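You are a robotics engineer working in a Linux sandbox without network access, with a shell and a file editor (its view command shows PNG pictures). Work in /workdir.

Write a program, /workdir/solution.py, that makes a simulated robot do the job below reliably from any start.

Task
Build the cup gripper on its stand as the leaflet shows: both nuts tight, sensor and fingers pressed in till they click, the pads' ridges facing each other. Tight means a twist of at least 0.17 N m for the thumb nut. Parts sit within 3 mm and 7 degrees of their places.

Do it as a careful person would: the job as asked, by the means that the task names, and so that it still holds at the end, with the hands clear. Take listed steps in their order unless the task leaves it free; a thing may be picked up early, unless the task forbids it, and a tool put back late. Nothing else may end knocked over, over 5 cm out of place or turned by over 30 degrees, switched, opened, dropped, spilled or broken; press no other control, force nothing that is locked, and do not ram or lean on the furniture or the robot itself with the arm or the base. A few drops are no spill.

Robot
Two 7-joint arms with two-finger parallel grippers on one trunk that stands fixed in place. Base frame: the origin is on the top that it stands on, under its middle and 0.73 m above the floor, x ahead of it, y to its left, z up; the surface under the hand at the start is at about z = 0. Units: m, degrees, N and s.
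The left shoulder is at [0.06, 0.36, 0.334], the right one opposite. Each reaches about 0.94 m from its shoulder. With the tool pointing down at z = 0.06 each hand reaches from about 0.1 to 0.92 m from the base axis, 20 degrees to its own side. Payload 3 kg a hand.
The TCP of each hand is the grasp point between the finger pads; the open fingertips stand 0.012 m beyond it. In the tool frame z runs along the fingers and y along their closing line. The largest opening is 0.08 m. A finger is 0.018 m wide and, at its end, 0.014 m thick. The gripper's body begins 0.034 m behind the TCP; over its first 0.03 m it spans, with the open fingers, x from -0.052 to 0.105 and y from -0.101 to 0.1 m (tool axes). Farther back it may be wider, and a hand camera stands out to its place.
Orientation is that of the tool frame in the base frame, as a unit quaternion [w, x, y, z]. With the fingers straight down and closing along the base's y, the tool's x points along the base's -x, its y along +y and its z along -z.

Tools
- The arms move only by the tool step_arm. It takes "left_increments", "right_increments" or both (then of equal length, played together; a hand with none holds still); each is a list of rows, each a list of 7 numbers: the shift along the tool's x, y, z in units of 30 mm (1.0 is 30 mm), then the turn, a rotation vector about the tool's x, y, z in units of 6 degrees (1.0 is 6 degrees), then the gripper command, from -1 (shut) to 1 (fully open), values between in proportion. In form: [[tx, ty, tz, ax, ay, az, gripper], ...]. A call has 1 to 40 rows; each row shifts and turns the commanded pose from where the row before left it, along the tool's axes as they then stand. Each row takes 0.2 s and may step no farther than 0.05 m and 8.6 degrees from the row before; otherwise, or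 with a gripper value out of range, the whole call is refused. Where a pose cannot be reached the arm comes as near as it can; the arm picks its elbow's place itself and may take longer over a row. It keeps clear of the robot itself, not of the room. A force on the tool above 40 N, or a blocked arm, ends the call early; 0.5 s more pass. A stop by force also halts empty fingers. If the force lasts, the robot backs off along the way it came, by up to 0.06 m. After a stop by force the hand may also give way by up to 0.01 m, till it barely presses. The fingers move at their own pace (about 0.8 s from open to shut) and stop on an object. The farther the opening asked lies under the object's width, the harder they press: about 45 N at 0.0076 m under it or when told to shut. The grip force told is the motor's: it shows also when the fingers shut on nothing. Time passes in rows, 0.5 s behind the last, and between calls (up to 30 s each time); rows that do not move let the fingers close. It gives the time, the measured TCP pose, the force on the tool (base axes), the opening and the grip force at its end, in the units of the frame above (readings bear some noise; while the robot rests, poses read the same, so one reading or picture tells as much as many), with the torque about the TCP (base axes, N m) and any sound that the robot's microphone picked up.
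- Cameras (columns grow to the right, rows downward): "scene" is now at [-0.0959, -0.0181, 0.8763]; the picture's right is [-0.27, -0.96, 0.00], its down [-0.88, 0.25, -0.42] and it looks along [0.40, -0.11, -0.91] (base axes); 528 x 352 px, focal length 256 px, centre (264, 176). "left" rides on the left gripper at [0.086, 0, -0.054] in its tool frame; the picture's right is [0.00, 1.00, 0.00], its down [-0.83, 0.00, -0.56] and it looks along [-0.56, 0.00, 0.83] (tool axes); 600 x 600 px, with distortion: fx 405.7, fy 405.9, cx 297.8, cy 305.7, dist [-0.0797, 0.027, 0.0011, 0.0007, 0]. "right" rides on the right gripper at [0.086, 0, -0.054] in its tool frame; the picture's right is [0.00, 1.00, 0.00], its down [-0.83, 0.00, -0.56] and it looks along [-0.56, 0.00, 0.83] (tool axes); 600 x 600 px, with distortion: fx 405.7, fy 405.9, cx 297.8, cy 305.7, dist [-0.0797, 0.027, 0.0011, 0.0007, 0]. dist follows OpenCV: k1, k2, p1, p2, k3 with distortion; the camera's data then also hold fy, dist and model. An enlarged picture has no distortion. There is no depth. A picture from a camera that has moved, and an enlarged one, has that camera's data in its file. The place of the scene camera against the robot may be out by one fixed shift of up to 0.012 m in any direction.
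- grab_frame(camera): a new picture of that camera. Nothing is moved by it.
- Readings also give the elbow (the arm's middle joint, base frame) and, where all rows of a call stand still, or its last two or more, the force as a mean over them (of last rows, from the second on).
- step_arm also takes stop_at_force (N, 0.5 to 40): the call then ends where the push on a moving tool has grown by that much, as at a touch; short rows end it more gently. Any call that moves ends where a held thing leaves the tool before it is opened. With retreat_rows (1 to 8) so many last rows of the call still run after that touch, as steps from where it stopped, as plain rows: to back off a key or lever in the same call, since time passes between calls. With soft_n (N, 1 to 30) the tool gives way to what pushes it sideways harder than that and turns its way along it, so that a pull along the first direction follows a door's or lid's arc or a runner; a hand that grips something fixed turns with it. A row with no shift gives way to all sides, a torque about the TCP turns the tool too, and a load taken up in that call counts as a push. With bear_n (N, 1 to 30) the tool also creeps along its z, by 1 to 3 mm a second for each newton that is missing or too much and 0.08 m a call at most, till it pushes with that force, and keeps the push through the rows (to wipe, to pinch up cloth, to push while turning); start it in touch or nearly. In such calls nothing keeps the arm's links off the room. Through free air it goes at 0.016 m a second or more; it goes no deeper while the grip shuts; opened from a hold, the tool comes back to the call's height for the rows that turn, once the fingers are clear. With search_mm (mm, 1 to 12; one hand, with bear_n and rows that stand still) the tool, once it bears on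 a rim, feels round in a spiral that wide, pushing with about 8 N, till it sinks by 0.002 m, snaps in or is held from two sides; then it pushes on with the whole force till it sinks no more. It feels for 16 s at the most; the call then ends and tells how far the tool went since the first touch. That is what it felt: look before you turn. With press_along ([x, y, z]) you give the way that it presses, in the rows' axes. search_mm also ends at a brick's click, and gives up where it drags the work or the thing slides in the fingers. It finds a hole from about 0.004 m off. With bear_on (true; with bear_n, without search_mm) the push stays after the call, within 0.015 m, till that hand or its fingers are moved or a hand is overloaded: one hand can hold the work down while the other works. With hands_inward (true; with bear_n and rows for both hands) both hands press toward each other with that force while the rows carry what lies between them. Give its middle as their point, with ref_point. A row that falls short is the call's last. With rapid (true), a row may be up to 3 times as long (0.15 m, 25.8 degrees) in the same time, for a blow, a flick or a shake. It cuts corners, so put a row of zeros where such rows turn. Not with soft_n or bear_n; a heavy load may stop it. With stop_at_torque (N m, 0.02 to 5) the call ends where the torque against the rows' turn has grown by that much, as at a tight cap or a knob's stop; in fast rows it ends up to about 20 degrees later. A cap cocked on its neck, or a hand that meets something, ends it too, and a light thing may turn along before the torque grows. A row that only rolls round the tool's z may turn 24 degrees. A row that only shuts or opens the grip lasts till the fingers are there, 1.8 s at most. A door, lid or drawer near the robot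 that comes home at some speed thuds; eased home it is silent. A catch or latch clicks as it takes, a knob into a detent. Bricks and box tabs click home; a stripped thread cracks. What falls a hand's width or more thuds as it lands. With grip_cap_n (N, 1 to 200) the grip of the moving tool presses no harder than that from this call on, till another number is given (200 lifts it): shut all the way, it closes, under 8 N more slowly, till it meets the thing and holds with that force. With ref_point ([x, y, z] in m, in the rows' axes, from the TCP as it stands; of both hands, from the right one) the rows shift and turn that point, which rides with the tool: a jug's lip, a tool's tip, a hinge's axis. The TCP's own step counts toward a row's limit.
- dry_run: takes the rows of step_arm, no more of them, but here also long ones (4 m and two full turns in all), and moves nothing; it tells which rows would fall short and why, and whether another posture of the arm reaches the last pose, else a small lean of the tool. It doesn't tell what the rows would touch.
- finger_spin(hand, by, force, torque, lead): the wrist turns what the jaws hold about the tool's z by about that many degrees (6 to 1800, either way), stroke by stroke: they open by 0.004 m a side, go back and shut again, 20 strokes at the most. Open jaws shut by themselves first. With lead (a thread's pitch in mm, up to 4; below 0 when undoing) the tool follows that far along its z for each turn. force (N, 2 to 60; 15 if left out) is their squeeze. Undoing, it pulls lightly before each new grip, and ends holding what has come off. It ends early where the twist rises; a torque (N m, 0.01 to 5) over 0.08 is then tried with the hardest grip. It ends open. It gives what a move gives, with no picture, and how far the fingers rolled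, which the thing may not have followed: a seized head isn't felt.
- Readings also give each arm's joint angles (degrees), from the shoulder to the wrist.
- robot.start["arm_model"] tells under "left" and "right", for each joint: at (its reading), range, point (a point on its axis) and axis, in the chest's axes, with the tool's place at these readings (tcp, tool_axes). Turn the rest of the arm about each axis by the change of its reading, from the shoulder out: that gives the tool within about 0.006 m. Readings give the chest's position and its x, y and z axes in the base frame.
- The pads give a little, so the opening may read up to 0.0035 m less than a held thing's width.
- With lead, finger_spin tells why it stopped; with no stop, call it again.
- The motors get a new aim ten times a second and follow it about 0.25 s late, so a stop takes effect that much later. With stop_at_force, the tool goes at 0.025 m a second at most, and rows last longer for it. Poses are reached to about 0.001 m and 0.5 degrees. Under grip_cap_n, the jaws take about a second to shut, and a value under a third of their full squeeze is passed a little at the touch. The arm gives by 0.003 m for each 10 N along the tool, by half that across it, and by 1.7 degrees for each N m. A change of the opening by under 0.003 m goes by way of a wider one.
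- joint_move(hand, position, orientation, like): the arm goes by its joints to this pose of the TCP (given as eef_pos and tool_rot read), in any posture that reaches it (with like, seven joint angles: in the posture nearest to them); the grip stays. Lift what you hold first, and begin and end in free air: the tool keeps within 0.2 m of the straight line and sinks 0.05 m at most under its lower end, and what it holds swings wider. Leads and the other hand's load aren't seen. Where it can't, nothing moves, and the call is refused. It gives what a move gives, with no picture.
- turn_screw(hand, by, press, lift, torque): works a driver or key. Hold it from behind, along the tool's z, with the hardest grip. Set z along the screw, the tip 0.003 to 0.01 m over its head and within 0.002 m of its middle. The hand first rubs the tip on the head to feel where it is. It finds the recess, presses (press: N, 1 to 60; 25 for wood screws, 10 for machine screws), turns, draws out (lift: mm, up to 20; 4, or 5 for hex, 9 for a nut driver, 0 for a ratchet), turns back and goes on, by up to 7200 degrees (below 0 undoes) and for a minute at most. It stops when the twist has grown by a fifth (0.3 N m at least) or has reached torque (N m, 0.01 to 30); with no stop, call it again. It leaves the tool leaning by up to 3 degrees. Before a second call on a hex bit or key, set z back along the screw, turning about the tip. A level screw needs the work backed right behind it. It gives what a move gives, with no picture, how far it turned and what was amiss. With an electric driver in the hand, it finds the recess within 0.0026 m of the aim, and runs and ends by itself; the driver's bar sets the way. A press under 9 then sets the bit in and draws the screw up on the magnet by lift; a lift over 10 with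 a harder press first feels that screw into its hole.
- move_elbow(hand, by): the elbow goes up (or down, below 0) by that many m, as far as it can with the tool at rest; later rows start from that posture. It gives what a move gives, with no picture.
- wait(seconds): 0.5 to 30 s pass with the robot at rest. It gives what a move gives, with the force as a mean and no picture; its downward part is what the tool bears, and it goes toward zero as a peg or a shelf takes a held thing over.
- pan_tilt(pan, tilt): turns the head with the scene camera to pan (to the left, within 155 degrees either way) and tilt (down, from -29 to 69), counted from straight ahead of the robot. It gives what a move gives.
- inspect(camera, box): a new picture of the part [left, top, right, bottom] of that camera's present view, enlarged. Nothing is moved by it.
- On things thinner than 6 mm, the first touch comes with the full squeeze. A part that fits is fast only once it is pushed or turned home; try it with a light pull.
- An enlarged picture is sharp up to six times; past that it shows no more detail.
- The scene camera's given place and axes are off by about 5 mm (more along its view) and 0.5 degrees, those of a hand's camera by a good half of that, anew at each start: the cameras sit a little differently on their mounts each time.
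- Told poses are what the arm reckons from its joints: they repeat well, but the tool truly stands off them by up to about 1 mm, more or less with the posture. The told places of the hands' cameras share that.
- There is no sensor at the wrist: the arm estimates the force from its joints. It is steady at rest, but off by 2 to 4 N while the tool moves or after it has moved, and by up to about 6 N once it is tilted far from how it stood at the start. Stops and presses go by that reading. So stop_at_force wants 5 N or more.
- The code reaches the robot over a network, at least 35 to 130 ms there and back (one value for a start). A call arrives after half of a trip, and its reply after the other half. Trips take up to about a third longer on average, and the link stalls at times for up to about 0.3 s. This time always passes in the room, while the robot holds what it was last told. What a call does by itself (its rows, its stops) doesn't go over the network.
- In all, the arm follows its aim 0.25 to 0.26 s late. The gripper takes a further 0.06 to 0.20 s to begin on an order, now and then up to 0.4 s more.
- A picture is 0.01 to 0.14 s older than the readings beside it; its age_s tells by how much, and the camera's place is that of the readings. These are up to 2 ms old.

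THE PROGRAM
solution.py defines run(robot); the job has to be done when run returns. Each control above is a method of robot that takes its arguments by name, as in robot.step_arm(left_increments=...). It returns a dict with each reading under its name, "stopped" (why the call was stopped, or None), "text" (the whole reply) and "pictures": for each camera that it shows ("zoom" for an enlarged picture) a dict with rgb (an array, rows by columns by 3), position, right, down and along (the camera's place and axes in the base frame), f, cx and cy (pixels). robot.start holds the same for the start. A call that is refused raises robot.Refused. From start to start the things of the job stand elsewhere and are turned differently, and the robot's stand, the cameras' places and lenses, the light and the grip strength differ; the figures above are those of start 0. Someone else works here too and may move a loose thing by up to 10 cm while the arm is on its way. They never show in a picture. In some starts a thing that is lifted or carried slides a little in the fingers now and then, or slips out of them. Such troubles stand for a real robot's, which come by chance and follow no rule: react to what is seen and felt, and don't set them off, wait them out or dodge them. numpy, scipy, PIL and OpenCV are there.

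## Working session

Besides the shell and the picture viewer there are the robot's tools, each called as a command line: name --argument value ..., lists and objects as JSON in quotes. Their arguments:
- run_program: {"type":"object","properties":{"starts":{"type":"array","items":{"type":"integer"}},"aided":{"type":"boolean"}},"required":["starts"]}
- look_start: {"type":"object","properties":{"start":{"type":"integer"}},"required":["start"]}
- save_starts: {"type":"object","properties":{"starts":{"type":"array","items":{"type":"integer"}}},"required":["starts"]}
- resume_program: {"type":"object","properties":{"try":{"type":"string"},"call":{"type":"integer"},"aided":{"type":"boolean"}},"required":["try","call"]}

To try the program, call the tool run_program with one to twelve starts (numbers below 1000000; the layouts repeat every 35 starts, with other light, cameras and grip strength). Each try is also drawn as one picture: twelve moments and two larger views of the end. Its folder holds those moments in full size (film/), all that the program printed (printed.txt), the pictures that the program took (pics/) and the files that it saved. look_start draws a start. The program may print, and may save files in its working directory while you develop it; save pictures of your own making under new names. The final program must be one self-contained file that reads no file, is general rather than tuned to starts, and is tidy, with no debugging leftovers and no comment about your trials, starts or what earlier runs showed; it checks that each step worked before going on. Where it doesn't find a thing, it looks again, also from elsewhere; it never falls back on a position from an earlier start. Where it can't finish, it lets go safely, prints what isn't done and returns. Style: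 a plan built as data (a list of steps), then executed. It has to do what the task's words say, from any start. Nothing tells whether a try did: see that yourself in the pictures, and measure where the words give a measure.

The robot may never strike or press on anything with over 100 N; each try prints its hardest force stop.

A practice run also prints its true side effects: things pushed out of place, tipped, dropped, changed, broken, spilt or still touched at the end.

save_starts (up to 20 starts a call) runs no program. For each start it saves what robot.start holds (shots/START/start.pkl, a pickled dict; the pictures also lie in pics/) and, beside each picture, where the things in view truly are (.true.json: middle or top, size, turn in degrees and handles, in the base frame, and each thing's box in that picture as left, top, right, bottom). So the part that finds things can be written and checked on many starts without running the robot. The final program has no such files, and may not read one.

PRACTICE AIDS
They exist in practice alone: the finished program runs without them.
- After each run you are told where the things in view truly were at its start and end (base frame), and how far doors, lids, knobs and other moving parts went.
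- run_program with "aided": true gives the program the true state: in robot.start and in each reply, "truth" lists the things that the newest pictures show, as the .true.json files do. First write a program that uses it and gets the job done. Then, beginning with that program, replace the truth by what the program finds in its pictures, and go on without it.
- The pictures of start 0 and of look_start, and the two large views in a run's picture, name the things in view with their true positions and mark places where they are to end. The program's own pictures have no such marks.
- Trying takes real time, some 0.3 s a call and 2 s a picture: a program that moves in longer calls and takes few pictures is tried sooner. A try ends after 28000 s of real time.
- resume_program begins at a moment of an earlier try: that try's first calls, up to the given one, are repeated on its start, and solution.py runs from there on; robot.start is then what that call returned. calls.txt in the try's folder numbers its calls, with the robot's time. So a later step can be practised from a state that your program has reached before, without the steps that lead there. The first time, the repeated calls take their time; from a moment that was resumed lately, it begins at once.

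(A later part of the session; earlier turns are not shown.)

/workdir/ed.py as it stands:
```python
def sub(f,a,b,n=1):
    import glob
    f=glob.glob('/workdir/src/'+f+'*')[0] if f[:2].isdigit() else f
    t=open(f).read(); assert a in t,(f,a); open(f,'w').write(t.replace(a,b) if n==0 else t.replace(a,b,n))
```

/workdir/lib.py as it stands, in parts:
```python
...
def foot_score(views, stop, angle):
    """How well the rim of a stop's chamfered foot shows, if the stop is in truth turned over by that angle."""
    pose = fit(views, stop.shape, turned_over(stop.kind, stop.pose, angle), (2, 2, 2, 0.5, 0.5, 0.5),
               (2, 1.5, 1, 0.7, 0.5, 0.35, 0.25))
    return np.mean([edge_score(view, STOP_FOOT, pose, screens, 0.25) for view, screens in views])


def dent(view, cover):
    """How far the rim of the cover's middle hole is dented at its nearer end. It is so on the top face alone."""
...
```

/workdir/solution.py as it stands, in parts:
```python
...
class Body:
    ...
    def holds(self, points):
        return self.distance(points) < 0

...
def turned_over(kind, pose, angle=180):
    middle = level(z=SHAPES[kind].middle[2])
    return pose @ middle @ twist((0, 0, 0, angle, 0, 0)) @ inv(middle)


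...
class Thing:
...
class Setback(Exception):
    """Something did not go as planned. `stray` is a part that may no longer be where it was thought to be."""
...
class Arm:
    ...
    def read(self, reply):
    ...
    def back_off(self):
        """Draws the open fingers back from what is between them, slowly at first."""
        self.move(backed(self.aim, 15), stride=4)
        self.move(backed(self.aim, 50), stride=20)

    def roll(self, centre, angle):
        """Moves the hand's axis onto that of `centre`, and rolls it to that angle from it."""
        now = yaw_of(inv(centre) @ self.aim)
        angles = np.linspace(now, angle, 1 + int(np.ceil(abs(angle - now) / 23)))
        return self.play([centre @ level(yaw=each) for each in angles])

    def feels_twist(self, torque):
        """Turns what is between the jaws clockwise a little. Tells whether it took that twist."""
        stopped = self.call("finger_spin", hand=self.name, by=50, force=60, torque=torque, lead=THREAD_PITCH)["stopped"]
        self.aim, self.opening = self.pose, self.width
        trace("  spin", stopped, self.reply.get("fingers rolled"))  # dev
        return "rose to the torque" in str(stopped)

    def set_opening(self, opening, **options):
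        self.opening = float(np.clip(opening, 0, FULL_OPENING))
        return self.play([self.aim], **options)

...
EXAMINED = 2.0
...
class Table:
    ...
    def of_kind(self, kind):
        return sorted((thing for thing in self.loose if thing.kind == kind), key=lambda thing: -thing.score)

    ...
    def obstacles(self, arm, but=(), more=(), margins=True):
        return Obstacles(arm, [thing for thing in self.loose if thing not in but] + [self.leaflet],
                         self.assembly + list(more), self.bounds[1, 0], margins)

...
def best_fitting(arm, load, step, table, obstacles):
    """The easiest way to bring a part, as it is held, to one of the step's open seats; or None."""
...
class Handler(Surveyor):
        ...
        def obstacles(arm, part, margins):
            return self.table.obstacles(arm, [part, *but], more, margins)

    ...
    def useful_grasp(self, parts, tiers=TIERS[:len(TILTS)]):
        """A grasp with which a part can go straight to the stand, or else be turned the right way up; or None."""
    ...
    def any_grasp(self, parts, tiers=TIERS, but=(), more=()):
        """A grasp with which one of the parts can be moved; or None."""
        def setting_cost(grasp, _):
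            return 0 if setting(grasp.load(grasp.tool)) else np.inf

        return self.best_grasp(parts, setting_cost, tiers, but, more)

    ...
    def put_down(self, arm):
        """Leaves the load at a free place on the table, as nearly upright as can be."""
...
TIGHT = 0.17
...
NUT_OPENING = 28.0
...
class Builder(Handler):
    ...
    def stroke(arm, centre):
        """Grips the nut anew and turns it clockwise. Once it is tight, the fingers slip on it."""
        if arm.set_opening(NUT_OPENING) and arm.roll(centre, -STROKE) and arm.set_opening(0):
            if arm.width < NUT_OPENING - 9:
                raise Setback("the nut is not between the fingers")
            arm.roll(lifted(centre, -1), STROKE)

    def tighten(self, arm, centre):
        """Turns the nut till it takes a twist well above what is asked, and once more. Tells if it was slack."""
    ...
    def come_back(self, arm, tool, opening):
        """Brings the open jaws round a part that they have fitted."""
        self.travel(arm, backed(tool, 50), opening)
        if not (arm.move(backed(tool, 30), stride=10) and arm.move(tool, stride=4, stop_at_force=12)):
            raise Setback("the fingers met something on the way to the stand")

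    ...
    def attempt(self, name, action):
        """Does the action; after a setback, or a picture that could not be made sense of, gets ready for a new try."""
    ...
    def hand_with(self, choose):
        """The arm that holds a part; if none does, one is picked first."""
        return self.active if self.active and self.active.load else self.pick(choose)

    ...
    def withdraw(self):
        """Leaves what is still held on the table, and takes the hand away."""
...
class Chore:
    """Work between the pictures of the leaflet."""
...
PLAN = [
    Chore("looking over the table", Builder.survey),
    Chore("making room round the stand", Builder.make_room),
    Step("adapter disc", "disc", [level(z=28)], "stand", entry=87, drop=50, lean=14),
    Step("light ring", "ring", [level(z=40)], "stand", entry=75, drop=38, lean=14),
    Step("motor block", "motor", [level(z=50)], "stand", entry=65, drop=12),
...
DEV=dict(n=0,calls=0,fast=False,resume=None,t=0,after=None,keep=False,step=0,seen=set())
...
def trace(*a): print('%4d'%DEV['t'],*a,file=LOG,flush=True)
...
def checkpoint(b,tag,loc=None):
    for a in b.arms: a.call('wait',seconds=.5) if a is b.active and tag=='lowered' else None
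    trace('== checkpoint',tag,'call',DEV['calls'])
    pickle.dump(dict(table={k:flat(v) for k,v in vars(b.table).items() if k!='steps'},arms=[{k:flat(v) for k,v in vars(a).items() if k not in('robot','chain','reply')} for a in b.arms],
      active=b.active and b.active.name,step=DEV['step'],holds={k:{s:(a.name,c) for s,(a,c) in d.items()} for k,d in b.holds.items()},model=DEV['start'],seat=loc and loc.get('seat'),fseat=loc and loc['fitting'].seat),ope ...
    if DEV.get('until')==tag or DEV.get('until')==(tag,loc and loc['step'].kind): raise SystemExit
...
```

```bash
cd /workdir; for s in 454 455 482; do echo == $s; cat runs/036_start$s/printed.txt | head -12; grep -n "SETBACK" runs/036_start$s/log.txt | head; done; cat lg.sh; cat src/40*
```

```text
== 454
checking the nuts: the nut does not get tight
The cup gripper is built.
980:1334 SETBACK the nut does not get tight
== 455
thumb nuts: the nut is not between the fingers
The cup gripper is built.
683: 837 SETBACK the nut is not between the fingers
== 482
light ring: the ring did not come up
light ring: no place was found for the ring
light ring: the right hand was stopped on its way
motor block: the motor is not between the fingers
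end stops: the left hand was stopped on its way
The cup gripper is built.
148: 237 SETBACK the ring did not come up
284: 349 SETBACK no place was found for the ring
396: 457 SETBACK the right hand was stopped on its way
472: 548 SETBACK the motor is not between the fingers
768: 875 SETBACK the left hand was stopped on its way
#!/bin/bash
# lg.sh run from to
awk -v a=${2:-0} -v b=${3:-99999} '$1+0>=a && $1+0<=b' runs/$1/log.txt | grep -v '  #' | grep -v ' dry ' | cut -c1-${W:-190} | uniq
# -------------------------------------------------------------------- arms

POINTING_DOWN = np.diag([-1.0, 1.0, -1.0, 1.0])
FULL_OPENING = 80.0
FINGERTIP = 12.0
PAD = 18.0
RELEASE = 5.0
ROW_UNITS = (30, 30, 30, 6, 6, 6)
MOST_ROWS = 40
JOINT_MARGINS = (6, 6, 6, 3, 6, 6, 8)


class Setback(Exception):
    """Something did not go as planned. `stray` is a part that may no longer be where it was thought to be."""

    def __init__(self, text, stray=None):
        super().__init__(text)
        self.stray = stray


class NoWay(Setback):
    """A hand cannot get to a pose or a part. It has not set out."""


def hand_pose(x, y, z, yaw, tilt=0.0):
    """The tool pointing down. Its camera looks along `yaw`, and more steeply with `tilt`."""
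    return level(x, y, z, yaw) @ POINTING_DOWN @ twist((0, 0, 0, 0, tilt, 0))


@functools.lru_cache
def jaws(opening):
    """The fingers and the palm, in the tool's frame."""
    return Body([box(half_x, half_y, top, tip, y=side * (opening / 2 + half_y)) for side in (-1, 1)
                 for half_x, half_y, top, tip in ((9, 7.25, -6, FINGERTIP), (11, 10.5, -34, -6))]
                + [box(21, 103, -100, -34)])


@functools.lru_cache
def whole_hand(opening):
    """The jaws with the box behind them, the camera and the wrist."""
    return Body(jaws(opening).solids + [box(17, 21, -80, -33, x=-37), box(44, 24, -100, -40, x=65),
                                        Prism(circle(75, corners=12), -300, -100)])


def backed(tool, distance):
    """The tool's pose, drawn back along its fingers."""
    return tool @ level(z=-distance)


def line(start, goal, stride=40.0):
    """Poses along a straight line, without the start."""
    step = offset(start, goal)
    count = int(np.ceil(max(norm(step[:3]) / stride, norm(step[3:]) / 7.5, 1e-6)))
    return [start @ twist(step * (i + 1) / count) for i in range(count)]


def camera_frame(picture):
    axes = np.c_[picture["right"], picture["down"], picture["along"]]
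    return frame(1000 * np.asarray(picture["position"]), Rotation.from_matrix(axes).as_matrix())


class Chain:
    """The joints of one arm."""

    def __init__(self, model, chest):
        self.rest, self.range = np.array(model["at"]), np.array(model["range"])
        self.points = 1000 * (np.array(model["point"]) + chest)
        self.axes = unit(np.array(model["axis"]))
        self.tool = frame(1000 * (np.array(model["tcp"]) + chest), np.array(model["tool_axes"]).T)
        self.base = self.points[0, :2]

    def forward(self, joints):
        """The tool's frame, and a point and the direction of each joint's axis."""
        turn, shift, points, axes = np.eye(3), np.zeros(3), [], []
        for point, axis, angle in zip(self.points, self.axes, joints - self.rest):
            points.append(turn @ point + shift)
            axes.append(turn @ axis)
            turn = turn @ rotation(axis * angle)
            shift = points[-1] - turn @ point
        return frame(shift, turn) @ self.tool, np.array(points), np.array(axes)

    def links(self, joints):
        """Roomy (body, pose) pairs round the upper arm, the forearm and the hand."""
        tool, points, _ = self.forward(joints)
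        pairs = []
        for a, b, radius in ((points[1], points[3], 115), (points[3], points[5], 100), (points[5], points[6], 75)):
            link = Body([Prism(circle(radius, corners=8), -80, norm(b - a) + 80)])
            pairs.append((link, frame(a) @ aligning((0, 0, 1), b - a)))
        return pairs + [(whole_hand(FULL_OPENING), tool)]

    @staticmethod
    def untwisted(joints):
        """The same posture, told without half a turn in both the first and the third joint."""
        return np.r_[wrap(joints[:3] * (1, -1, 1) + (180, 0, 180)), joints[3:]] if abs(joints[2]) > 90 else joints

    def bearing(self, pose):
        x, y = pose[:2, 3] - self.base
        return np.degrees(np.arctan2(y, x))

    def solve(self, pose, like=None):
        """Joint angles for the pose: like the given ones, or else with the elbow as upright as can be. Or None."""
        if like is not None:
            return self.converge(pose, like, 0)
        sense, bearing, middle = np.sign(self.axes[0, 2]), self.bearing(pose), self.range[6].mean()
        roll = -sense * wrap(np.degrees(np.arctan2(-pose[0, 1], pose[1, 1])) - bearing)
        return self.converge(pose, np.array([sense * bearing, 10, 0, 135, 0, 35, middle + wrap(roll - middle)]), 6)

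    def converge(self, pose, joints, upright_turns):
        low, high = (self.range + np.outer(JOINT_MARGINS, (1, -1))).T
        joints = np.clip(joints, low, high)
        for turn in range(30):
            tool, points, axes = self.forward(joints)
            error = np.r_[(pose[:3, 3] - tool[:3, 3]) / 300, cv2.Rodrigues(pose[:3, :3] @ tool[:3, :3].T)[0][:, 0]]
            if turn >= upright_turns and norm(error) < 1e-3:
                return joints
            jacobian = np.r_[np.cross(axes, tool[:3, 3] - points).T / 300, axes.T]
            wish = np.eye(7)[2] * -0.5 * np.radians(joints[2]) * (turn < upright_turns)
            for _ in range(2):
                inverse = jacobian.T @ inv(jacobian @ jacobian.T + 1e-3 * np.eye(6))
                step = np.degrees(inverse @ error + wish - inverse @ jacobian @ wish)
                stuck = ((joints <= low) & (step < 0)) | ((joints >= high) & (step > 0))
                if not stuck.any():
                    break
                jacobian = jacobian * ~stuck
            joints = np.clip(joints + step * min(1.0, 20 / max(abs(step).max(), 1e-6)), low, high)
        return None


class Arm:
    """One arm with its gripper and camera. `aim` is the pose that it was last told to take.

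    Each arm is a little off in its own way, so each keeps the pose at which it has found the `stand`.
    `shunned` holds the poses that it has lately failed to take."""

    def __init__(self, robot, name):
        self.robot, self.name = robot, name
        self.chain = Chain(robot.start["arm_model"][name], np.array(robot.start["chest position"]))
        self.side = 1 if name == "left" else -1
        self.lens, self.clicked = robot.start["pictures"][name], False
        self.read(robot.start)
        self.aim, self.opening, self.load, self.still = self.pose, FULL_OPENING, None, True
        self.stand, self.shunned = None, []
        self.mount = inv(self.pose) @ camera_frame(self.lens)
        self.parking = level(*self.chain.base, 0, 60 * self.side) @ hand_pose(420, 0, 380, 0)

    def read(self, reply):
        w, x, y, z = reply[self.name + "_tool_rot"]
        self.pose = frame(1000 * np.array(reply[self.name + "_eef_pos"]), Rotation.from_quat([x, y, z, w]).as_matrix())
        self.width = 1000 * reply[self.name + "_width"]
        self.joints = np.array(reply[self.name + "_joint angles"])
        self.force = np.array(reply[self.name + "_contact_force"])
        self.clicked |= any(sound in str(reply.get("heard")) for sound in ("snap", "click"))
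        self.text = reply["text"]  # dev
        self.reply = reply  # dev
        return reply

    def call(self, control, **arguments):
        try:
            reply = getattr(self.robot, control)(**arguments)
        except self.robot.Refused as refusal:
            raise Setback(f"the robot refused: {refusal}") from refusal
        self.still = control == "wait"
        return self.read(reply)

    def rows(self, poses):
        grip = float(np.clip(2 * self.opening / FULL_OPENING - 1, -1, 1))
        steps = [offset(a, b) / ROW_UNITS for a, b in zip([self.aim] + poses, poses)]
        return {self.name + "_increments": [[*step.tolist(), grip] for step in steps]}

    def play(self, poses, **options):
        """Steps through the poses, one row each. Tells whether it got to the last one.

        Rows only add up, so `aim` is drawn toward where the hand arrives in free air, lest it drift."""
        for first in range(0, len(poses), MOST_ROWS):
            some = poses[first:first + MOST_ROWS]
            stopped = self.call("step_arm", **self.rows(some), **options)["stopped"]
            error = offset(some[-1], self.pose)
            if stopped or norm(error[:3]) > 12 or norm(error[3:]) > 5:
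                trace("   stop", self.name, (stopped or self.text[:200])[:110], error)  # dev
                self.aim = self.pose
                return False
            moved, self.aim = norm(some[-1][:3, 3] - self.aim[:3, 3]), some[-1]
            trace("   # err", self.name, round(moved), self.pose[:3, 3] - self.aim[:3, 3], self.force)  # dev
            if moved > 5 and norm(self.force) < 4.5:
                self.aim = frame(0.4 * (self.pose[:3, 3] - self.aim[:3, 3])) @ self.aim
        return True

    def bear_down(self, force, **options):
        """Presses straight down with that force, and eases off."""
        down = (-self.aim[2, :3]).tolist()
        self.call("step_arm", **self.rows([self.aim] * 8), bear_n=force, press_along=down, **options)
        trace("   bore", force, self.pose[:3, 3] - self.aim[:3, 3], self.force, self.text.split("time:")[0][:300])  # dev
        self.aim = self.pose

    def move(self, *goals, stride=40.0, **options):
        poses = [self.aim]
        for goal in goals:
            poses += line(poses[-1], goal, stride)
        return self.play(poses[1:], **options)

    def follow(self, path):
        """Moves along closely spaced poses in rows of full length."""
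        kept = [self.aim]
        for pose, after in zip(path, path[1:]):
            if len(line(kept[-1], after)) > 1:
                kept.append(pose)
        return self.move(*kept[1:], path[-1])

    def can_follow(self, path):
        """Whether the robot finds that it can take the path without touching itself."""
        some = [path[int(i)] for i in np.linspace(0, len(path) - 1, min(len(path), MOST_ROWS))]
        try:
            text = self.robot.dry_run(**self.rows(some))["text"]
        except self.robot.Refused:
            trace("   refused", sys.exc_info()[1])  # dev
            return False
        if "every row is in reach" not in text: trace("   dry", text[:400])  # dev
        return "every row is in reach" in text

    def settle(self, goal):
        """Goes to a pose nearby, and takes out some of the miss if friction leaves a large one."""
        if not self.move(goal, stride=10, stop_at_force=12):
            return False
        trace("   miss", self.pose[:3, 3] - goal[:3, 3])  # dev
        return abs(self.pose[2, 3] - goal[2, 3]) < 2 and (gap(self.pose, goal) < 0.6 or self.move(goal))

    def back_off(self):
        """Draws the open fingers back from what is between them, slowly at first."""
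        self.move(backed(self.aim, 15), stride=4)
        self.move(backed(self.aim, 50), stride=20)

    def roll(self, centre, angle):
        """Moves the hand's axis onto that of `centre`, and rolls it to that angle from it."""
        now = yaw_of(inv(centre) @ self.aim)
        angles = np.linspace(now, angle, 1 + int(np.ceil(abs(angle - now) / 23)))
        return self.play([centre @ level(yaw=each) for each in angles])

    def feels_twist(self, torque):
        """Turns what is between the jaws clockwise a little. Tells whether it took that twist."""
        stopped = self.call("finger_spin", hand=self.name, by=50, force=60, torque=torque, lead=THREAD_PITCH)["stopped"]
        self.aim, self.opening = self.pose, self.width
        trace("  spin", stopped, self.reply.get("fingers rolled"))  # dev
        return "rose to the torque" in str(stopped)

    def set_opening(self, opening, **options):
        self.opening = float(np.clip(opening, 0, FULL_OPENING))
        return self.play([self.aim], **options)

    def jump(self, pose):
        """Goes through free air by the joints. Tells whether it got there."""
        joints = self.chain.solve(pose)
        if joints is None:
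            return False
        x, y, z, w = Rotation.from_matrix(pose[:3, :3]).as_quat().tolist()
        try:
            self.call("joint_move", hand=self.name, position=(pose[:3, 3] / 1000).tolist(),
                      orientation=[w, x, y, z], like=joints.tolist())
        except Setback:
            return False
        arrived = norm(offset(pose, self.pose)) < 4
        self.aim = pose if arrived else self.pose
        return arrived

    def straighten(self):
        """Raises the elbow again, which sags aside on long ways. The tool stays where it is."""
        for _ in range(3):
            if abs(self.joints[2]) > 30:
                self.call("move_elbow", hand=self.name, by=0.3)
        if abs(self.joints[2]) > 60 and self.aim[2, 3] > 300 and not self.load:
            self.jump(self.aim)
        trace("   # joints", self.name, self.joints)  # dev

    def break_out(self):
        """Feels its way up and toward its own base, and from there takes its parking pose by the joints."""
        self.move(lifted(self.aim, max(210 - self.aim[2, 3], 0)), stop_at_force=15)
        handy = (*self.chain.base + 480 * unit(self.aim[:2, 3] - self.chain.base), 380)
        self.move(frame(handy, self.aim[:3, :3]), stop_at_force=15)
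        if self.pose[2, 3] > 330:
            self.jump(self.parking)

    def vantage(self, point, turn, tilt, distance):
        """The tool's pose from which the camera looks at the point, turned that far from the arm's own bearing."""
        tool = hand_pose(0, 0, 0, self.chain.bearing(frame(point)) + turn, tilt)
        return frame(point - apply(tool @ self.mount, (0, 0, distance))) @ tool

    def picture(self, corners):
        """An enlarged picture of that part of the hand camera's view, taken at rest."""
        if not self.still:
            self.call("wait", seconds=0.5)
        reply = self.robot.inspect(camera=self.name, box=[int(round(corner)) for corner in corners])
        return View(reply["pictures"]["zoom"], self.pose @ self.mount)

    def look(self, points, margin=6.0):
        """An enlarged picture that holds the points."""
        local = apply(inv(self.pose @ self.mount), points)
        flat = local[:, :2] / np.maximum(local[:, 2:], 20)
        squared = np.minimum(np.sum(flat ** 2, axis=1, keepdims=True), 1.5)
        bent = flat * (1 + self.lens["dist"][0] * squared + self.lens["dist"][1] * squared ** 2)
        pixels = self.lens["f"] * bent + (self.lens["cx"], self.lens["cy"])
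        size = self.lens["rgb"].shape[0]
        low, high = np.clip(pixels.min(axis=0), 0, size), np.clip(pixels.max(axis=0), 0, size)
        half = np.clip((high - low).max() / 2 + margin * self.lens["f"] / max(local[:, 2].mean(), 20), 50, size / 2)
        middle = np.clip((low + high) / 2, half, size - half)
        return self.picture(np.r_[middle - half, middle + half])

    def still_holds(self):
        return bool(self.load) and self.opening == 0 and self.width > self.load.grip.width - 5

    def screens(self):
        """What of the hand and its load may hide things from its camera."""
        return [(jaws(round(self.width)), self.pose)] + ([self.load.seen_from(self.pose).solid] if self.load else [])
```

```bash
cd /workdir && W=150 ./lg.sh 036_start454 1040 1480 | head -70; echo; W=150 ./lg.sh 036_start455 810 880 | head -30
```

```text
1043    EXTRA finger_spin {'fingers rolled': 22.0, 'strokes': 2}
1043   spin the twist at the wrist rose to the torque asked for 22.0
1055   seat [-0.07  0.09 -0.17  0.06 -0.03  0.  ] 0.84 stand [360.96  50.21  -0.16  89.5 ]
1055 == checkpoint nut call 752
1055 grasp left nut(383,-110,0|0.60) [383 -110 16 yaw -30 tilt 0] 0 36.0 73
1067   close 0.91 [-0.03 -0.02 -0.06 -0.   -0.    0.  ] 0.93
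1069   took shut [ 0.09  0.35  0.01 -0.   -0.   -0.  ] w 22.0 bias [-0.07  0.02  0.16 -0.22 -0.35 -0.  ] 0.93
1073   load [-0.16  0.04  0.1   0.03 -0.25 -0.  ] 0.88
1073   fitting [ -20.    0.  109. -150.] 0.0 2
1076   load [-0.33  0.    0.26 -0.01  0.12  0.  ] 0.91
1080   load [-0.15 -0.    0.16  0.04  0.24  0.  ] 0.87
1080   sight stand [361.03  50.33  -0.12  89.46] off seat [ 0.15 -0.69 -0.06] 0.37
1081    miss [-0.42 -0.34 -0.22]
1083    stop left stopped in row 5 (left hand): the force on the tool changed by as much as was asked; the commanded pose now li [-0.25 -0.81 -3.48  0
1083   lowered [-0.82 -0.24  4.48] [-3.  -1.9  1.2]
1084 == checkpoint lowered call 781
1197    EXTRA finger_spin {'fingers rolled': 50.0, 'strokes': 1}
1197   spin None 50.0
1217    EXTRA finger_spin {'fingers rolled': 2.0, 'strokes': 2}
1217   spin the twist at the wrist rose to the torque asked for 2.0
1230   seat [-0.32 -0.01 -0.11  0.04  0.03 -0.  ] 0.88 stand [361.26  50.14  -0.13  89.5 ]
1250    EXTRA finger_spin {'fingers rolled': 50.0, 'strokes': 1}
1250   spin None 50.0
1274    EXTRA finger_spin {'fingers rolled': 50.0, 'strokes': 2}
1274   spin None 50.0
1289    EXTRA finger_spin {'fingers rolled': 50.0, 'strokes': 1}
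1289   spin None 50.0
1304    EXTRA finger_spin {'fingers rolled': 50.0, 'strokes': 1}
1304   spin None 50.0
1319    EXTRA finger_spin {'fingers rolled': 50.0, 'strokes': 1}
1319   spin None 50.0
1334    EXTRA finger_spin {'fingers rolled': 50.0, 'strokes': 1}
1334   spin None 50.0
1334 SETBACK the nut does not get tight
1359    EXTRA finger_spin {'fingers rolled': 50.0, 'strokes': 1}
1359   spin None 50.0
1374    EXTRA finger_spin {'fingers rolled': 50.0, 'strokes': 1}
1374   spin None 50.0
1388    EXTRA finger_spin {'fingers rolled': 50.0, 'strokes': 1}
1388   spin None 50.0
1403    EXTRA finger_spin {'fingers rolled': 50.0, 'strokes': 1}
1403   spin None 50.0
1423    EXTRA finger_spin {'fingers rolled': 2.0, 'strokes': 2}
1423   spin the twist at the wrist rose to the torque asked for 2.0
1457    EXTRA finger_spin {'fingers rolled': 2.0, 'strokes': 2}
1457   spin the twist at the wrist rose to the torque asked for 2.0
1468 == checkpoint sensor call 989
1468 grasp left sensor(296,-57,0|0.89) [296 -57 33 yaw -90 tilt 0] 0 28.0 61
1478   close 0.92 [-0.04  0.16  0.3  -0.   -0.    0.  ] 0.91

 837   close 0.94 [ 0.17 -0.05  0.32  0.   -0.    0.  ] 0.2
 837 SETBACK the nut is not between the fingers
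 869   located nut(439,-171,-172|0.21) [-1.   -0.   -0.   11.55] 3 [ 451.62 -126.25    0.    451.62 -126.25  135.  ] 6
```

```bash
cd /workdir && W=170 ./lg.sh 036_start482 215 560 | head -110; W=170 ./lg.sh 036_start482 860 890 | head -20
```

```text
 231   close 0.92 [ 0.04  0.04 -0.01 -0.    0.   -0.  ] 0.97
 234   took shut [-0.09  0.01  0.01 -0.    0.   -0.07] w 57.1 bias [ 0.01 -0.21  0.1  -0.23  0.05  0.04] 0.96
 237    stop right stopped in row 4 (right hand): the held thing left the tool; the commanded pose is now the measured one [ 0.93 -0.53 -0.12  0.   -0.05  0.06]
 237 SETBACK the ring did not come up
 266   located ring(275,403,45|0.88) [-0.   0.   1.  -0.3] 3 [281.56 399.01   0.   281.56 399.01 135.  ] 3
 266 == checkpoint ring call 190
 266 grasp right ring(275,403,45|2.00) [275 403 14 yaw -179 tilt 0] 0 72.0 125
 305   close 0.93 [ 0.12 -0.06  0.21  0.   -0.    0.05] 0.98
 309   took shut [-0.57  0.49 -0.01 -0.   -0.    0.48] w 57.1 bias [-0.01  0.01 -0.02 -0.01 -0.1  -0.01] 0.96
 313   load [-0.26  0.01  0.19  0.09 -0.1   0.03] 0.97
 313   fitting [ 0.  0. 40.  0.] 27.0 54
 313   break out right [276 403 90 yaw -179 tilt 0] [ 49.3  83.8  68.8  44.8 -70.4  79.8 -89.5]
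 315    stop right time: 315.7
 316    stop right time: 316.4
 316   break out right [276 403 90 yaw -179 tilt 0] [ 49.3  83.8  68.8  44.8 -70.4  79.8 -89.5]
 318    stop right time: 318.6
 319    stop right time: 319.4
 319   break out right [276 403 90 yaw -179 tilt 0] [ 49.3  83.8  68.8  44.8 -70.4  79.8 -89.5]
 321    stop right time: 321.5
 322    stop right time: 322.3
 322   fitting [  0.   0.  40. 180.] 27.0 54
 322   break out right [276 403 90 yaw -179 tilt 0] [ 49.3  83.8  68.8  44.8 -70.4  79.8 -89.5]
 324    stop right time: 324.6
 325    stop right time: 325.3
 325   break out right [276 403 90 yaw -179 tilt 0] [ 49.3  83.8  68.8  44.8 -70.4  79.8 -89.5]
 327    stop right time: 327.5
 328    stop right time: 328.3
 328   break out right [276 403 90 yaw -179 tilt 0] [ 49.3  83.8  68.8  44.8 -70.4  79.8 -89.5]
 330    stop right time: 330.6
 331    stop right time: 331.4
 333   load [-0.26  0.01  0.19  0.09 -0.09  0.03] 0.97
 333   put ring(290,390,16|0.60) [-0.   0.   1.  -0.3] [291 388 14 yaw 150 tilt 0]
 333   break out right [276 403 90 yaw -179 tilt 0] [ 49.3  83.8  68.8  44.8 -70.4  79.8 -89.5]
 336    stop right time: 336.1
 337    stop right time: 337.0
 337   put ring(290,360,46|0.60) [-0.   0.   1.  -0.3] [292 360 14 yaw -179 tilt 0]
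 337   break out right [276 403 90 yaw -179 tilt 0] [ 49.3  83.8  68.8  44.8 -70.4  79.8 -89.5]
 339    stop right time: 339.8
 340    stop right time: 340.6
 340   put ring(290,360,16|0.60) [-0.   0.   1.  -0.3] [291 358 14 yaw 150 tilt 0]
 340   break out right [276 403 90 yaw -179 tilt 0] [ 49.3  83.8  68.8  44.8 -70.4  79.8 -89.5]
 343    stop right time: 343.8
 344    stop right time: 344.5
 344   put ring(290,360,76|0.60) [-0.   0.   1.  -0.3] [291 361 14 yaw -149 tilt 0]
 344   break out right [276 403 90 yaw -179 tilt 0] [ 49.3  83.8  68.8  44.8 -70.4  79.8 -89.5]
 348    stop right time: 348.3
 349    stop right time: 349.1
 349 SETBACK no place was found for the ring
 350    stop right time: 350.4
 352    stop right time: 352.3
 353    stop right time: 353.0
 353   break out right [276 403 90 yaw -179 tilt 0] [ 49.4  83.8  68.8  44.8 -70.4  79.8 -89.5]
 355    stop right time: 355.2
 356    stop right time: 356.0
 356   break out right [276 403 90 yaw -179 tilt 0] [ 49.4  83.8  68.8  44.8 -70.4  79.8 -89.5]
 358    stop right time: 358.7
 359    stop right time: 359.5
 359   break out right [276 403 90 yaw -179 tilt 0] [ 49.4  83.8  68.8  44.8 -70.4  79.8 -89.5]
 361    stop right time: 361.6
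 362    stop right time: 362.4
 362   break out right [276 403 90 yaw -179 tilt 0] [ 49.4  83.8  68.8  44.8 -70.4  79.8 -89.5]
 364    stop right time: 364.5
 365    stop right time: 365.3
 365 == checkpoint ring call 249
 365   break out right [276 403 90 yaw -179 tilt 0] [ 49.4  83.8  68.8  44.8 -70.4  79.8 -89.5]
 367    stop right time: 367.6
 368    stop right time: 368.4
 368   break out right [276 403 90 yaw -179 tilt 0] [ 49.4  83.8  68.8  44.8 -70.4  79.8 -89.5]
 370    stop right time: 370.5
 371    stop right time: 371.2
 428 == checkpoint ring call 295
 428 grasp right ring(276,403,48|0.52) [276 403 14 yaw 168 tilt 0] 0 72.0 126
 457    stop right time: 457.6
 457 SETBACK the right hand was stopped on its way
 461 == checkpoint ring call 303
 461 grasp right ring(276,403,48|0.52) [276 403 14 yaw 168 tilt 0] 0 72.0 101
 461 grasp right ring(276,403,48|0.52) [276 403 14 yaw 153 tilt 0] 0 72.0 102
 461 grasp right ring(276,403,48|0.52) [276 403 14 yaw -161 tilt 0] 0 72.0 102
 461 grasp right ring(276,403,48|0.52) [276 403 14 yaw -146 tilt 0] 0 72.0 103
 461 grasp right ring(276,403,48|0.52) [276 403 14 yaw -131 tilt 0] 0 72.0 103
 461 grasp right ring(276,403,48|0.52) [276 403 16 yaw 153 tilt -11] 0 72.0 95
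 511   close 0.93 [-0.01  0.08 -0.13  0.    0.   -0.1 ] 0.98
 514   took shut [-0.07 -0.15  0.04  0.   -0.    0.25] w 57.1 bias [ 0.1  -0.3   0.16 -0.13 -0.07 -0.05] 0.98
 518   load [-0.21 -0.01  0.14 -0.   -0.06 -0.01] 0.98
 518   fitting [ 0.  0. 40.  0.] 27.0 67
 523   load [-0.08 -0.07  0.08 -0.09 -0.23 -0.07] 0.96
 526   load [-0.19 -0.1   0.21 -0.2  -0.19 -0.09] 0.95
 526   sight stand [359.35 149.55  -0.21  90.09] off seat [-0.02  0.06 -0.  ] 0.82
 527    miss [ 0.11  0.31 -0.04]
 529   entered [-0.19  0.31 69.66] [ 0.4 -0.1  0.7]
 531   lowered [-0.89  0.61 26.86] [1.  0.7 0.1]
 532 == checkpoint lowered call 354
 537   seat [ 0.24  0.28 -0.1  -0.12  0.03  0.6 ] 0.97 stand [359.23 149.52  -0.08  90.06]
 537 == checkpoint motor call 359
 537 grasp right motor(219,172,7|0.80) [219 172 31 yaw -127 tilt 0] 0 72.0 68
 548   close 0.99 [-0.   -0.   -0.01 -0.    0.    0.01] 0.08
 548 SETBACK the motor is not between the fingers
 866   close 0.99 [ 0.18 -0.   -0.76 -0.    0.    0.02] 0.81
 868   took shut [-0.06  0.09  0.01 -0.    0.    0.16] w 19.7 bias [-0.56 -0.    0.43 -0.01  0.58 -0.  ] 0.96
 872   load [-0.21  0.04  0.14 -0.02 -0.33 -0.  ] 0.96
 872   fitting [-72.   0.  88. 180.] 0.0 13
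 875    EXTRA step_arm {'heard': 'thud'}
 875    stop left stopped in row 14 (left hand): the held thing left the tool; the commanded pose is now the measured one [12.82  4.64  6.93  0.96  0.36 -3.87]
 875 SETBACK the left hand was stopped on its way
```

```bash
cd /workdir && for d in runs/03[3-6]_*; do echo -n "${d#runs/} "; grep -E "fingers rolled|checkpoint (nut|sensor)| seat " $d/log.txt | awk '/checkpoint nut/{on=1; printf "| "} /checkpoint sensor/{on=0} on&&/rolled/{gsub(/[,}]/,""); printf "%d/%d ",$6,$8} on&&/ seat /{printf "S "}'; echo; done
```

```text
033_start201 | 
033_start204 | | S 2/2 S | | S 1/2 S 2/2 
033_start213 | 
033_start218 | S S 1/2 S | | | S 2/2 S 50/1 0/2 
034_start354 | S 2/2 S | S 2/2 S 2/2 
034_start357 | S 2/2 S | S 1/2 S 2/2 
034_start360 | S 11/2 S | | | | | | | | | | 
034_start365 | S 22/2 S | S 0/2 S 23/2 
034_start366 | S 17/2 S | | S 1/2 S 18/2 
034_start370 | S 1/2 S | S 2/2 S 11/2 
034_start377 | S 0/2 S | | S 2/2 S 1/2 
034_start378 | S 17/2 S | | | S 11/2 S 18/2 
035_start396 | S 50/1 31/2 S | | | | S 50/2 1/2 S 1/2 
035_start398 | S 2/2 S | S 22/2 S 0/2 
035_start404 | S 1/2 S | S 0/2 S 1/2 
035_start406 | S 17/2 S | S 21/2 S 22/2 
035_start408 
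035_start409 | S 1/2 S | | | S 25/2 S 0/2 
035_start410 | S 2/2 S | | S 2/2 S 12/2 
035_start415 | S 2/2 S | S 25/2 S 2/2 
036_start451 | S 25/2 S | S 0/2 S 0/2 
036_start452 | S 23/2 S | S 1/2 S 22/2 
036_start454 | S 50/2 22/2 S | S 50/1 2/2 S 50/1 50/2 50/1 50/1 50/1 50/1 50/1 50/1 50/1 50/1 2/2 2/2 
036_start455 | S 22/2 S | | S 2/2 S 0/2 
036_start457 | S 22/2 S | | S 22/2 S 22/2 
036_start461 | S 1/2 S | | S 26/2 S 2/2 
036_start462 | S 50/1 1/2 S | S 21/2 S 2/2 
036_start467 | S 0/2 S | | S 0/2 S 0/2 
036_start469 | S 50/2 1/2 S | S 50/2 30/2 S 1/2 
036_start473 | S 1/2 S | | S 1/2 S 2/2 
036_start475 | S 2/2 S | S 0/2 S 1/2 
036_start482 | S 12/2 S | S 50/1 50/1 1/2 S 18/2 
```

```bash
cd /workdir && cat > /tmp/e.py <<'EOF'
import sys; sys.path.insert(0,'/workdir')
from ed import sub
sub('75','''        """Turns the nut till it takes a twist well above what is asked, and once more. Tells if it was slack."""
        for tried in range(6):
            self.stroke(arm, centre)
            if arm.set_opening(NUT_OPENING) and arm.roll(centre, 0) and arm.feels_twist(1.3 * TIGHT):
''','''        """Turns the nut till it takes more than the twist that is asked, and once more. Tells if it was slack."""
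        for tried, margin in enumerate(np.linspace(1.3, 1.05, 14)):
            self.stroke(arm, centre)
            if arm.set_opening(NUT_OPENING) and arm.roll(centre, 0) and arm.feels_twist(float(margin * TIGHT)):
''')
sub('75','''        """A nut that is turned down eases the other one, so they are tried by turns till one was not slack."""
        nuts = list(self.holds["nut"].values())

        def turn():
            arm, centre = nuts[0]
            self.come_back(arm, centre, NUT_OPENING + 4)
            nuts[:] = nuts[::-1] if self.tighten(arm, centre) else []
            arm.back_off()

        for _ in range(6):
''','''        """A nut that is turned down eases the other one. So each is tightened twice more, or till one was not slack."""
        nuts = list(self.holds["nut"].values()) * 2

        def turn():
            arm, centre = nuts[0]
            self.come_back(arm, centre, NUT_OPENING + 4)
            nuts[:] = nuts[1:] if self.tighten(arm, centre) else []
            arm.back_off()

        for _ in range(8):
''')
sub('75','raise Setback("the nuts do not both stay tight")','raise Setback("the nuts could not both be felt to be tight")')
EOF
python /tmp/e.py && cat > x_flip.py <<'EOF'
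DEV.update(fast=False,keep=False,most=40)
def flips(b):
    T=b.table
    for kind in ('cover','stop'):
        t=T.of_kind(kind)[0]; T.loose.remove(t); T.loose.append(Thing(kind,turned_over(kind,t.pose),EXAMINED)); b.strays.add(kind)
        others=[x.middle for x in T.of_kind(kind)[1:]]; ready=[]; verdicts=DEV.get('setbacks',0)
        def choose():
            parts=[x for x in T.of_kind(kind) if all(norm(x.middle-o)>15 for o in others)][:1]
            return b.useful_grasp(parts) or b.any_grasp(parts)
        def act():
            arm=b.hand_with(choose)
            if best_fitting(arm,arm.load,T.steps[kind],T,T.obstacles(arm)): ready.append(1); trace('READY',kind); print('ready',kind)
            b.put_down(arm)
        for i in range(14):
            checkpoint(b,kind); b.attempt('flip',act)
            if ready: break
    b.withdraw(); raise SystemExit
PLAN.insert(1,Chore('flips',flips))
_iud=is_upside_down
def is_upside_down(views,part):
    trace('  WAYUP',part.kind,[round(dent(v,part),2) for v,_ in views] if part.kind=='cover' else [round(foot_score(views,part,a),2) for a in (0,90,180,270)] if part.kind=='stop' else '')
    return _iud(views,part)
EOF
cat build.sh; ./build.sh dev x_flip.py; python -c "import ast;ast.parse(open('solution.py').read())"
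```

```text
#!/bin/bash
# build.sh            : final solution.py (lines ending in "# dev" dropped)
# build.sh lib.py     : same, for import
# build.sh dev [file] : solution.py with dev lines, devhook.py and an optional extra file
python3 - "$@" <<'PY'
import sys,glob
a=sys.argv[1:]; dev=a[:1]==['dev']
t='\n\n'.join(open(f).read().rstrip('\n')+'\n' for f in sorted(glob.glob('/workdir/src/[0-9][0-9]_*.py')))
if dev: t+='\n'+''.join(open('/workdir/'+f).read() for f in ['devhook.py']+a[1:])
else: t=''.join(l for l in t.splitlines(True) if not l.rstrip().endswith('# dev'))
open('/workdir/'+(a[0] if a and not dev else 'solution.py'),'w').write(t)
PY
```

run_program --starts '[454,457,467,475]'

```text
start 454: the program ran to its end; ended at 363 s after 256 calls; force stops 1, the hardest at 40 N; side effects: none; picture: runs/037_start454/film.png
truly, at the start (base frame, m): adapter disc middle [0.232, 0.218, 0.006], turned 121.0 degrees; light ring middle [0.298, 0.444, 0.005], turned 6.0 degrees; motor block middle [0.227, 0.345, 0.024], turned -18.0 degrees; rail housing middle [0.454, 0.044, 0.009], turned -93.0 degrees; cover plate middle [0.468, 0.409, 0.005], turned -167.0 degrees; toothed slide middle [0.295, -0.19, 0.011], turned -96.0 degrees; cup pad middle [0.371, -0.334, 0.017], turned -19.0 degrees; toothed slide middle [0.239, 0.046, 0.011], turned 14.0 degrees; cup pad middle [0.243, -0.327, 0.017], turned 12.0 degrees; thumb nut middle [0.292, -0.106, 0.008], turned 132.0 degrees; gripper finger middle [0.491, -0.179, 0.048], turned -96.0 degrees; thumb nut middle [0.383, -0.109, 0.008], turned -3.0 degrees; gripper finger middle [0.477, -0.302, 0.048], turned -96.0 degrees; leaflet middle [0.675, 0.11, 0.133], turned -97.0 degrees;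 parts holder middle [0.484, -0.24, 0.012], turned -96.0 degrees
truly, at the end (base frame, m): adapter disc middle [0.232, 0.218, 0.006], turned 121.0 degrees; light ring middle [0.298, 0.444, 0.005], turned 6.0 degrees; motor block middle [0.227, 0.345, 0.024], turned -18.0 degrees; rail housing middle [0.454, 0.044, 0.009], turned -93.0 degrees; cover plate middle [0.47, 0.24, 0.005], turned -108.0 degrees; toothed slide middle [0.295, -0.19, 0.011], turned -96.0 degrees; end stop middle [0.2, -0.089, 0.011], turned -149.0 degrees; cup pad middle [0.371, -0.334, 0.017], turned -19.0 degrees; toothed slide middle [0.239, 0.046, 0.011], turned 14.0 degrees; cup pad middle [0.243, -0.327, 0.017], turned 12.0 degrees; thumb nut middle [0.292, -0.106, 0.008], turned 132.0 degrees; gripper finger middle [0.491, -0.179, 0.048], turned -96.0 degrees; gripper finger middle [0.477, -0.302, 0.048], turned -96.0 degrees
ready cover
ready stop

start 457: the program ran to its end; ended at 494 s after 316 calls; force stops 0; side effects: none; picture: runs/037_start457/film.png
truly, at the start (base frame, m): adapter disc middle [0.358, 0.06, 0.006], turned -93.0 degrees; light ring middle [0.325, 0.206, 0.005], turned 106.0 degrees; motor block middle [0.315, 0.38, 0.024], turned -48.0 degrees; rail housing middle [0.448, 0.13, 0.009], turned 82.0 degrees; cover plate middle [0.475, 0.382, 0.005], turned 167.0 degrees; toothed slide middle [0.359, -0.186, 0.011], turned 28.0 degrees; end stop middle [0.334, 0.288, 0.011], turned -120.0 degrees; cup pad middle [0.264, -0.075, 0.017], turned -1.0 degrees; toothed slide middle [0.244, -0.33, 0.011], turned 101.0 degrees; end stop middle [0.136, 0.211, 0.011], turned -1.0 degrees; cup pad middle [0.559, -0.419, 0.017],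 turned -7.0 degrees; thumb nut middle [0.251, -0.25, 0.008], turned 99.0 degrees; gripper finger middle [0.478, -0.305, 0.048], turned -90.0 degrees; thumb nut middle [0.448, -0.056, 0.008], turned -56.0 degrees; gripper finger middle [0.477, -0.429, 0.048], turned -90.0 degrees; cup sensor middle [0.395, -0.347, 0.016], turned -116.0 degrees
truly, at the end (base frame, m): adapter disc middle [0.358, 0.06, 0.006], turned -93.0 degrees; light ring middle [0.236, 0.242, 0.005], turned 104.0 degrees; motor block middle [0.315, 0.38, 0.024], turned -48.0 degrees; rail housing middle [0.448, 0.13, 0.009], turned 82.0 degrees; cover plate middle [0.441, 0.329, 0.005], turned -118.0 degrees; toothed slide middle [0.359, -0.186, 0.011], turned 28.0 degrees; end stop middle [0.334, 0.288, 0.011], turned -120.0 degrees; cup pad middle [0.264, -0.075, 0.017], turned -1.0 degrees; toothed slide middle [0.244, -0.33, 0.011], turned 101.0 degrees; end stop middle [0.321, 0.181, 0.011], turned 29.0 degrees; cup pad middle [0.559, -0.419, 0.017], turned -7.0 degrees; thumb nut middle [0.251, -0.25, 0.008], turned 99.0 degrees; gripper finger middle [0.478, -0.305, 0.048], turned -90.0 degrees; thumb nut middle [0.448, -0.056, 0.008], turned -56.0 degrees; gripper finger middle [0.477, -0.429, 0.048], turned -90.0 degrees
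ready cover
flip: the stop did not come up
ready stop

start 467: the program ran to its end; ended at 401 s after 276 calls; force stops 0; side effects: none; picture: runs/037_start467/film.png
truly, at the start (base frame, m): adapter disc middle [0.573, 0.055, 0.006], turned 3.0 degrees; light ring middle [0.417, -0.038, 0.005], turned 36.0 degrees; motor block middle [0.129, 0.079, 0.024], turned 145.0 degrees; rail housing middle [0.215, 0.253, 0.009], turned -109.0 degrees; cover plate middle [0.198, -0.088, 0.005], turned -9.0 degrees; pinion middle [0.479, 0.08, 0.005], turned 119.0 degrees; toothed slide middle [0.251, -0.557, 0.011], turned -134.0 degrees; end stop middle [0.507, -0.207, 0.011], turned -46.0 degrees; cup pad middle [0.198, -0.219, 0.017], turned -20.0 degrees; toothed slide middle [0.406, -0.259, 0.011], turned 47.0 degrees; end stop middle [0.408, 0.183, 0.011], turned 61.0 degrees; cup pad middle [0.301, -0.421, 0.017], turned -80.0 degrees; thumb nut middle [0.288, -0.2, 0.008], turned -164.0 degrees; gripper finger middle [0.422, -0.363, 0.048], turned -59.0 degrees; thumb nut middle [0.316, -0.312, 0.008], turned -173.0 degrees; gripper finger middle [0.485, -0.469, 0.048], turned -59.0 degrees
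truly, at the end (base frame, m): adapter disc middle [0.573, 0.055, 0.006], turned 3.0 degrees; light ring middle [0.417, -0.038, 0.005], turned 36.0 degrees; motor block middle [0.129, 0.079, 0.024], turned 145.0 degrees; rail housing middle [0.215, 0.253, 0.009], turned -109.0 degrees; cover plate middle [0.29, 0.059, 0.005], turned -9.0 degrees; pinion middle [0.479, 0.08, 0.005], turned 119.0 degrees; end stop middle [0.5, 0.18, 0.011], turned 72.0 degrees; cup pad middle [0.198, -0.219, 0.017], turned -20.0 degrees; toothed slide middle [0.406, -0.259, 0.011], turned 47.0 degrees; end stop middle [0.408, 0.183, 0.011], turned 61.0 degrees; cup pad middle [0.301, -0.421, 0.017], turned -80.0 degrees; thumb nut middle [0.288, -0.2, 0.008], turned -164.0 degrees; gripper finger middle [0.422, -0.363, 0.048], turned -59.0 degrees; thumb nut middle [0.316, -0.312, 0.008], turned -173.0 degrees; gripper finger middle [0.485, -0.469, 0.048], turned -59.0 degrees
flip: the cover is not the right way up
ready cover
flip: the stop is not the right way up
ready stop

start 475: the program ran to its end; ended at 548 s after 360 calls; force stops 0; side effects: none; picture: runs/037_start475/film.png
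truly, at the start (base frame, m): adapter disc middle [0.394, -0.179, 0.006], turned 110.0 degrees; light ring middle [0.251, -0.004, 0.005], turned 124.0 degrees; motor block middle [0.36, 0.054, 0.024], turned -148.0 degrees; rail housing middle [0.17, 0.2, 0.009], turned -157.0 degrees; cover plate middle [0.364, 0.151, 0.005], turned -168.0 degrees; toothed slide middle [0.125, -0.183, 0.011], turned -141.0 degrees; toothed slide middle [0.468, -0.023, 0.011], turned -58.0 degrees; cup pad middle [0.258, -0.297, 0.017], turned 168.0 degrees; thumb nut middle [0.543, -0.028, 0.008], turned -77.0 degrees; gripper finger middle [0.513, -0.315, 0.048], turned -108.0 degrees; gripper finger middle [0.475, -0.433, 0.048], turned -108.0 degrees; cup sensor middle [0.536, -0.419, 0.007], turned -106.0 degrees; leaflet middle [0.682, 0.038, 0.133], turned -89.0 degrees; parts holder middle [0.494, -0.374, 0.012], turned -108.0 degrees
truly, at the end (base frame, m): adapter disc middle [0.394, -0.179, 0.006], turned 110.0 degrees; light ring middle [0.251, -0.004, 0.005], turned 124.0 degrees; motor block middle [0.36, 0.054, 0.024], turned -148.0 degrees; rail housing middle [0.17, 0.2, 0.009], turned -157.0 degrees; cover plate middle [0.319, 0.15, 0.005], turned -19.0 degrees; toothed slide middle [0.125, -0.183, 0.011], turned -141.0 degrees; toothed slide middle [0.468, -0.023, 0.011], turned -58.0 degrees; end stop middle [0.411, 0.24, 0.011], turned -151.0 degrees; cup pad middle [0.258, -0.297, 0.017], turned 168.0 degrees; thumb nut middle [0.543, -0.028, 0.008], turned -77.0 degrees; gripper finger middle [0.513, -0.315, 0.048], turned -108.0 degrees; gripper finger middle [0.475, -0.433, 0.048], turned -108.0 degrees
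ready cover
flip: the stop is not the right way up
flip: the stop is not the right way up
ready stop
```

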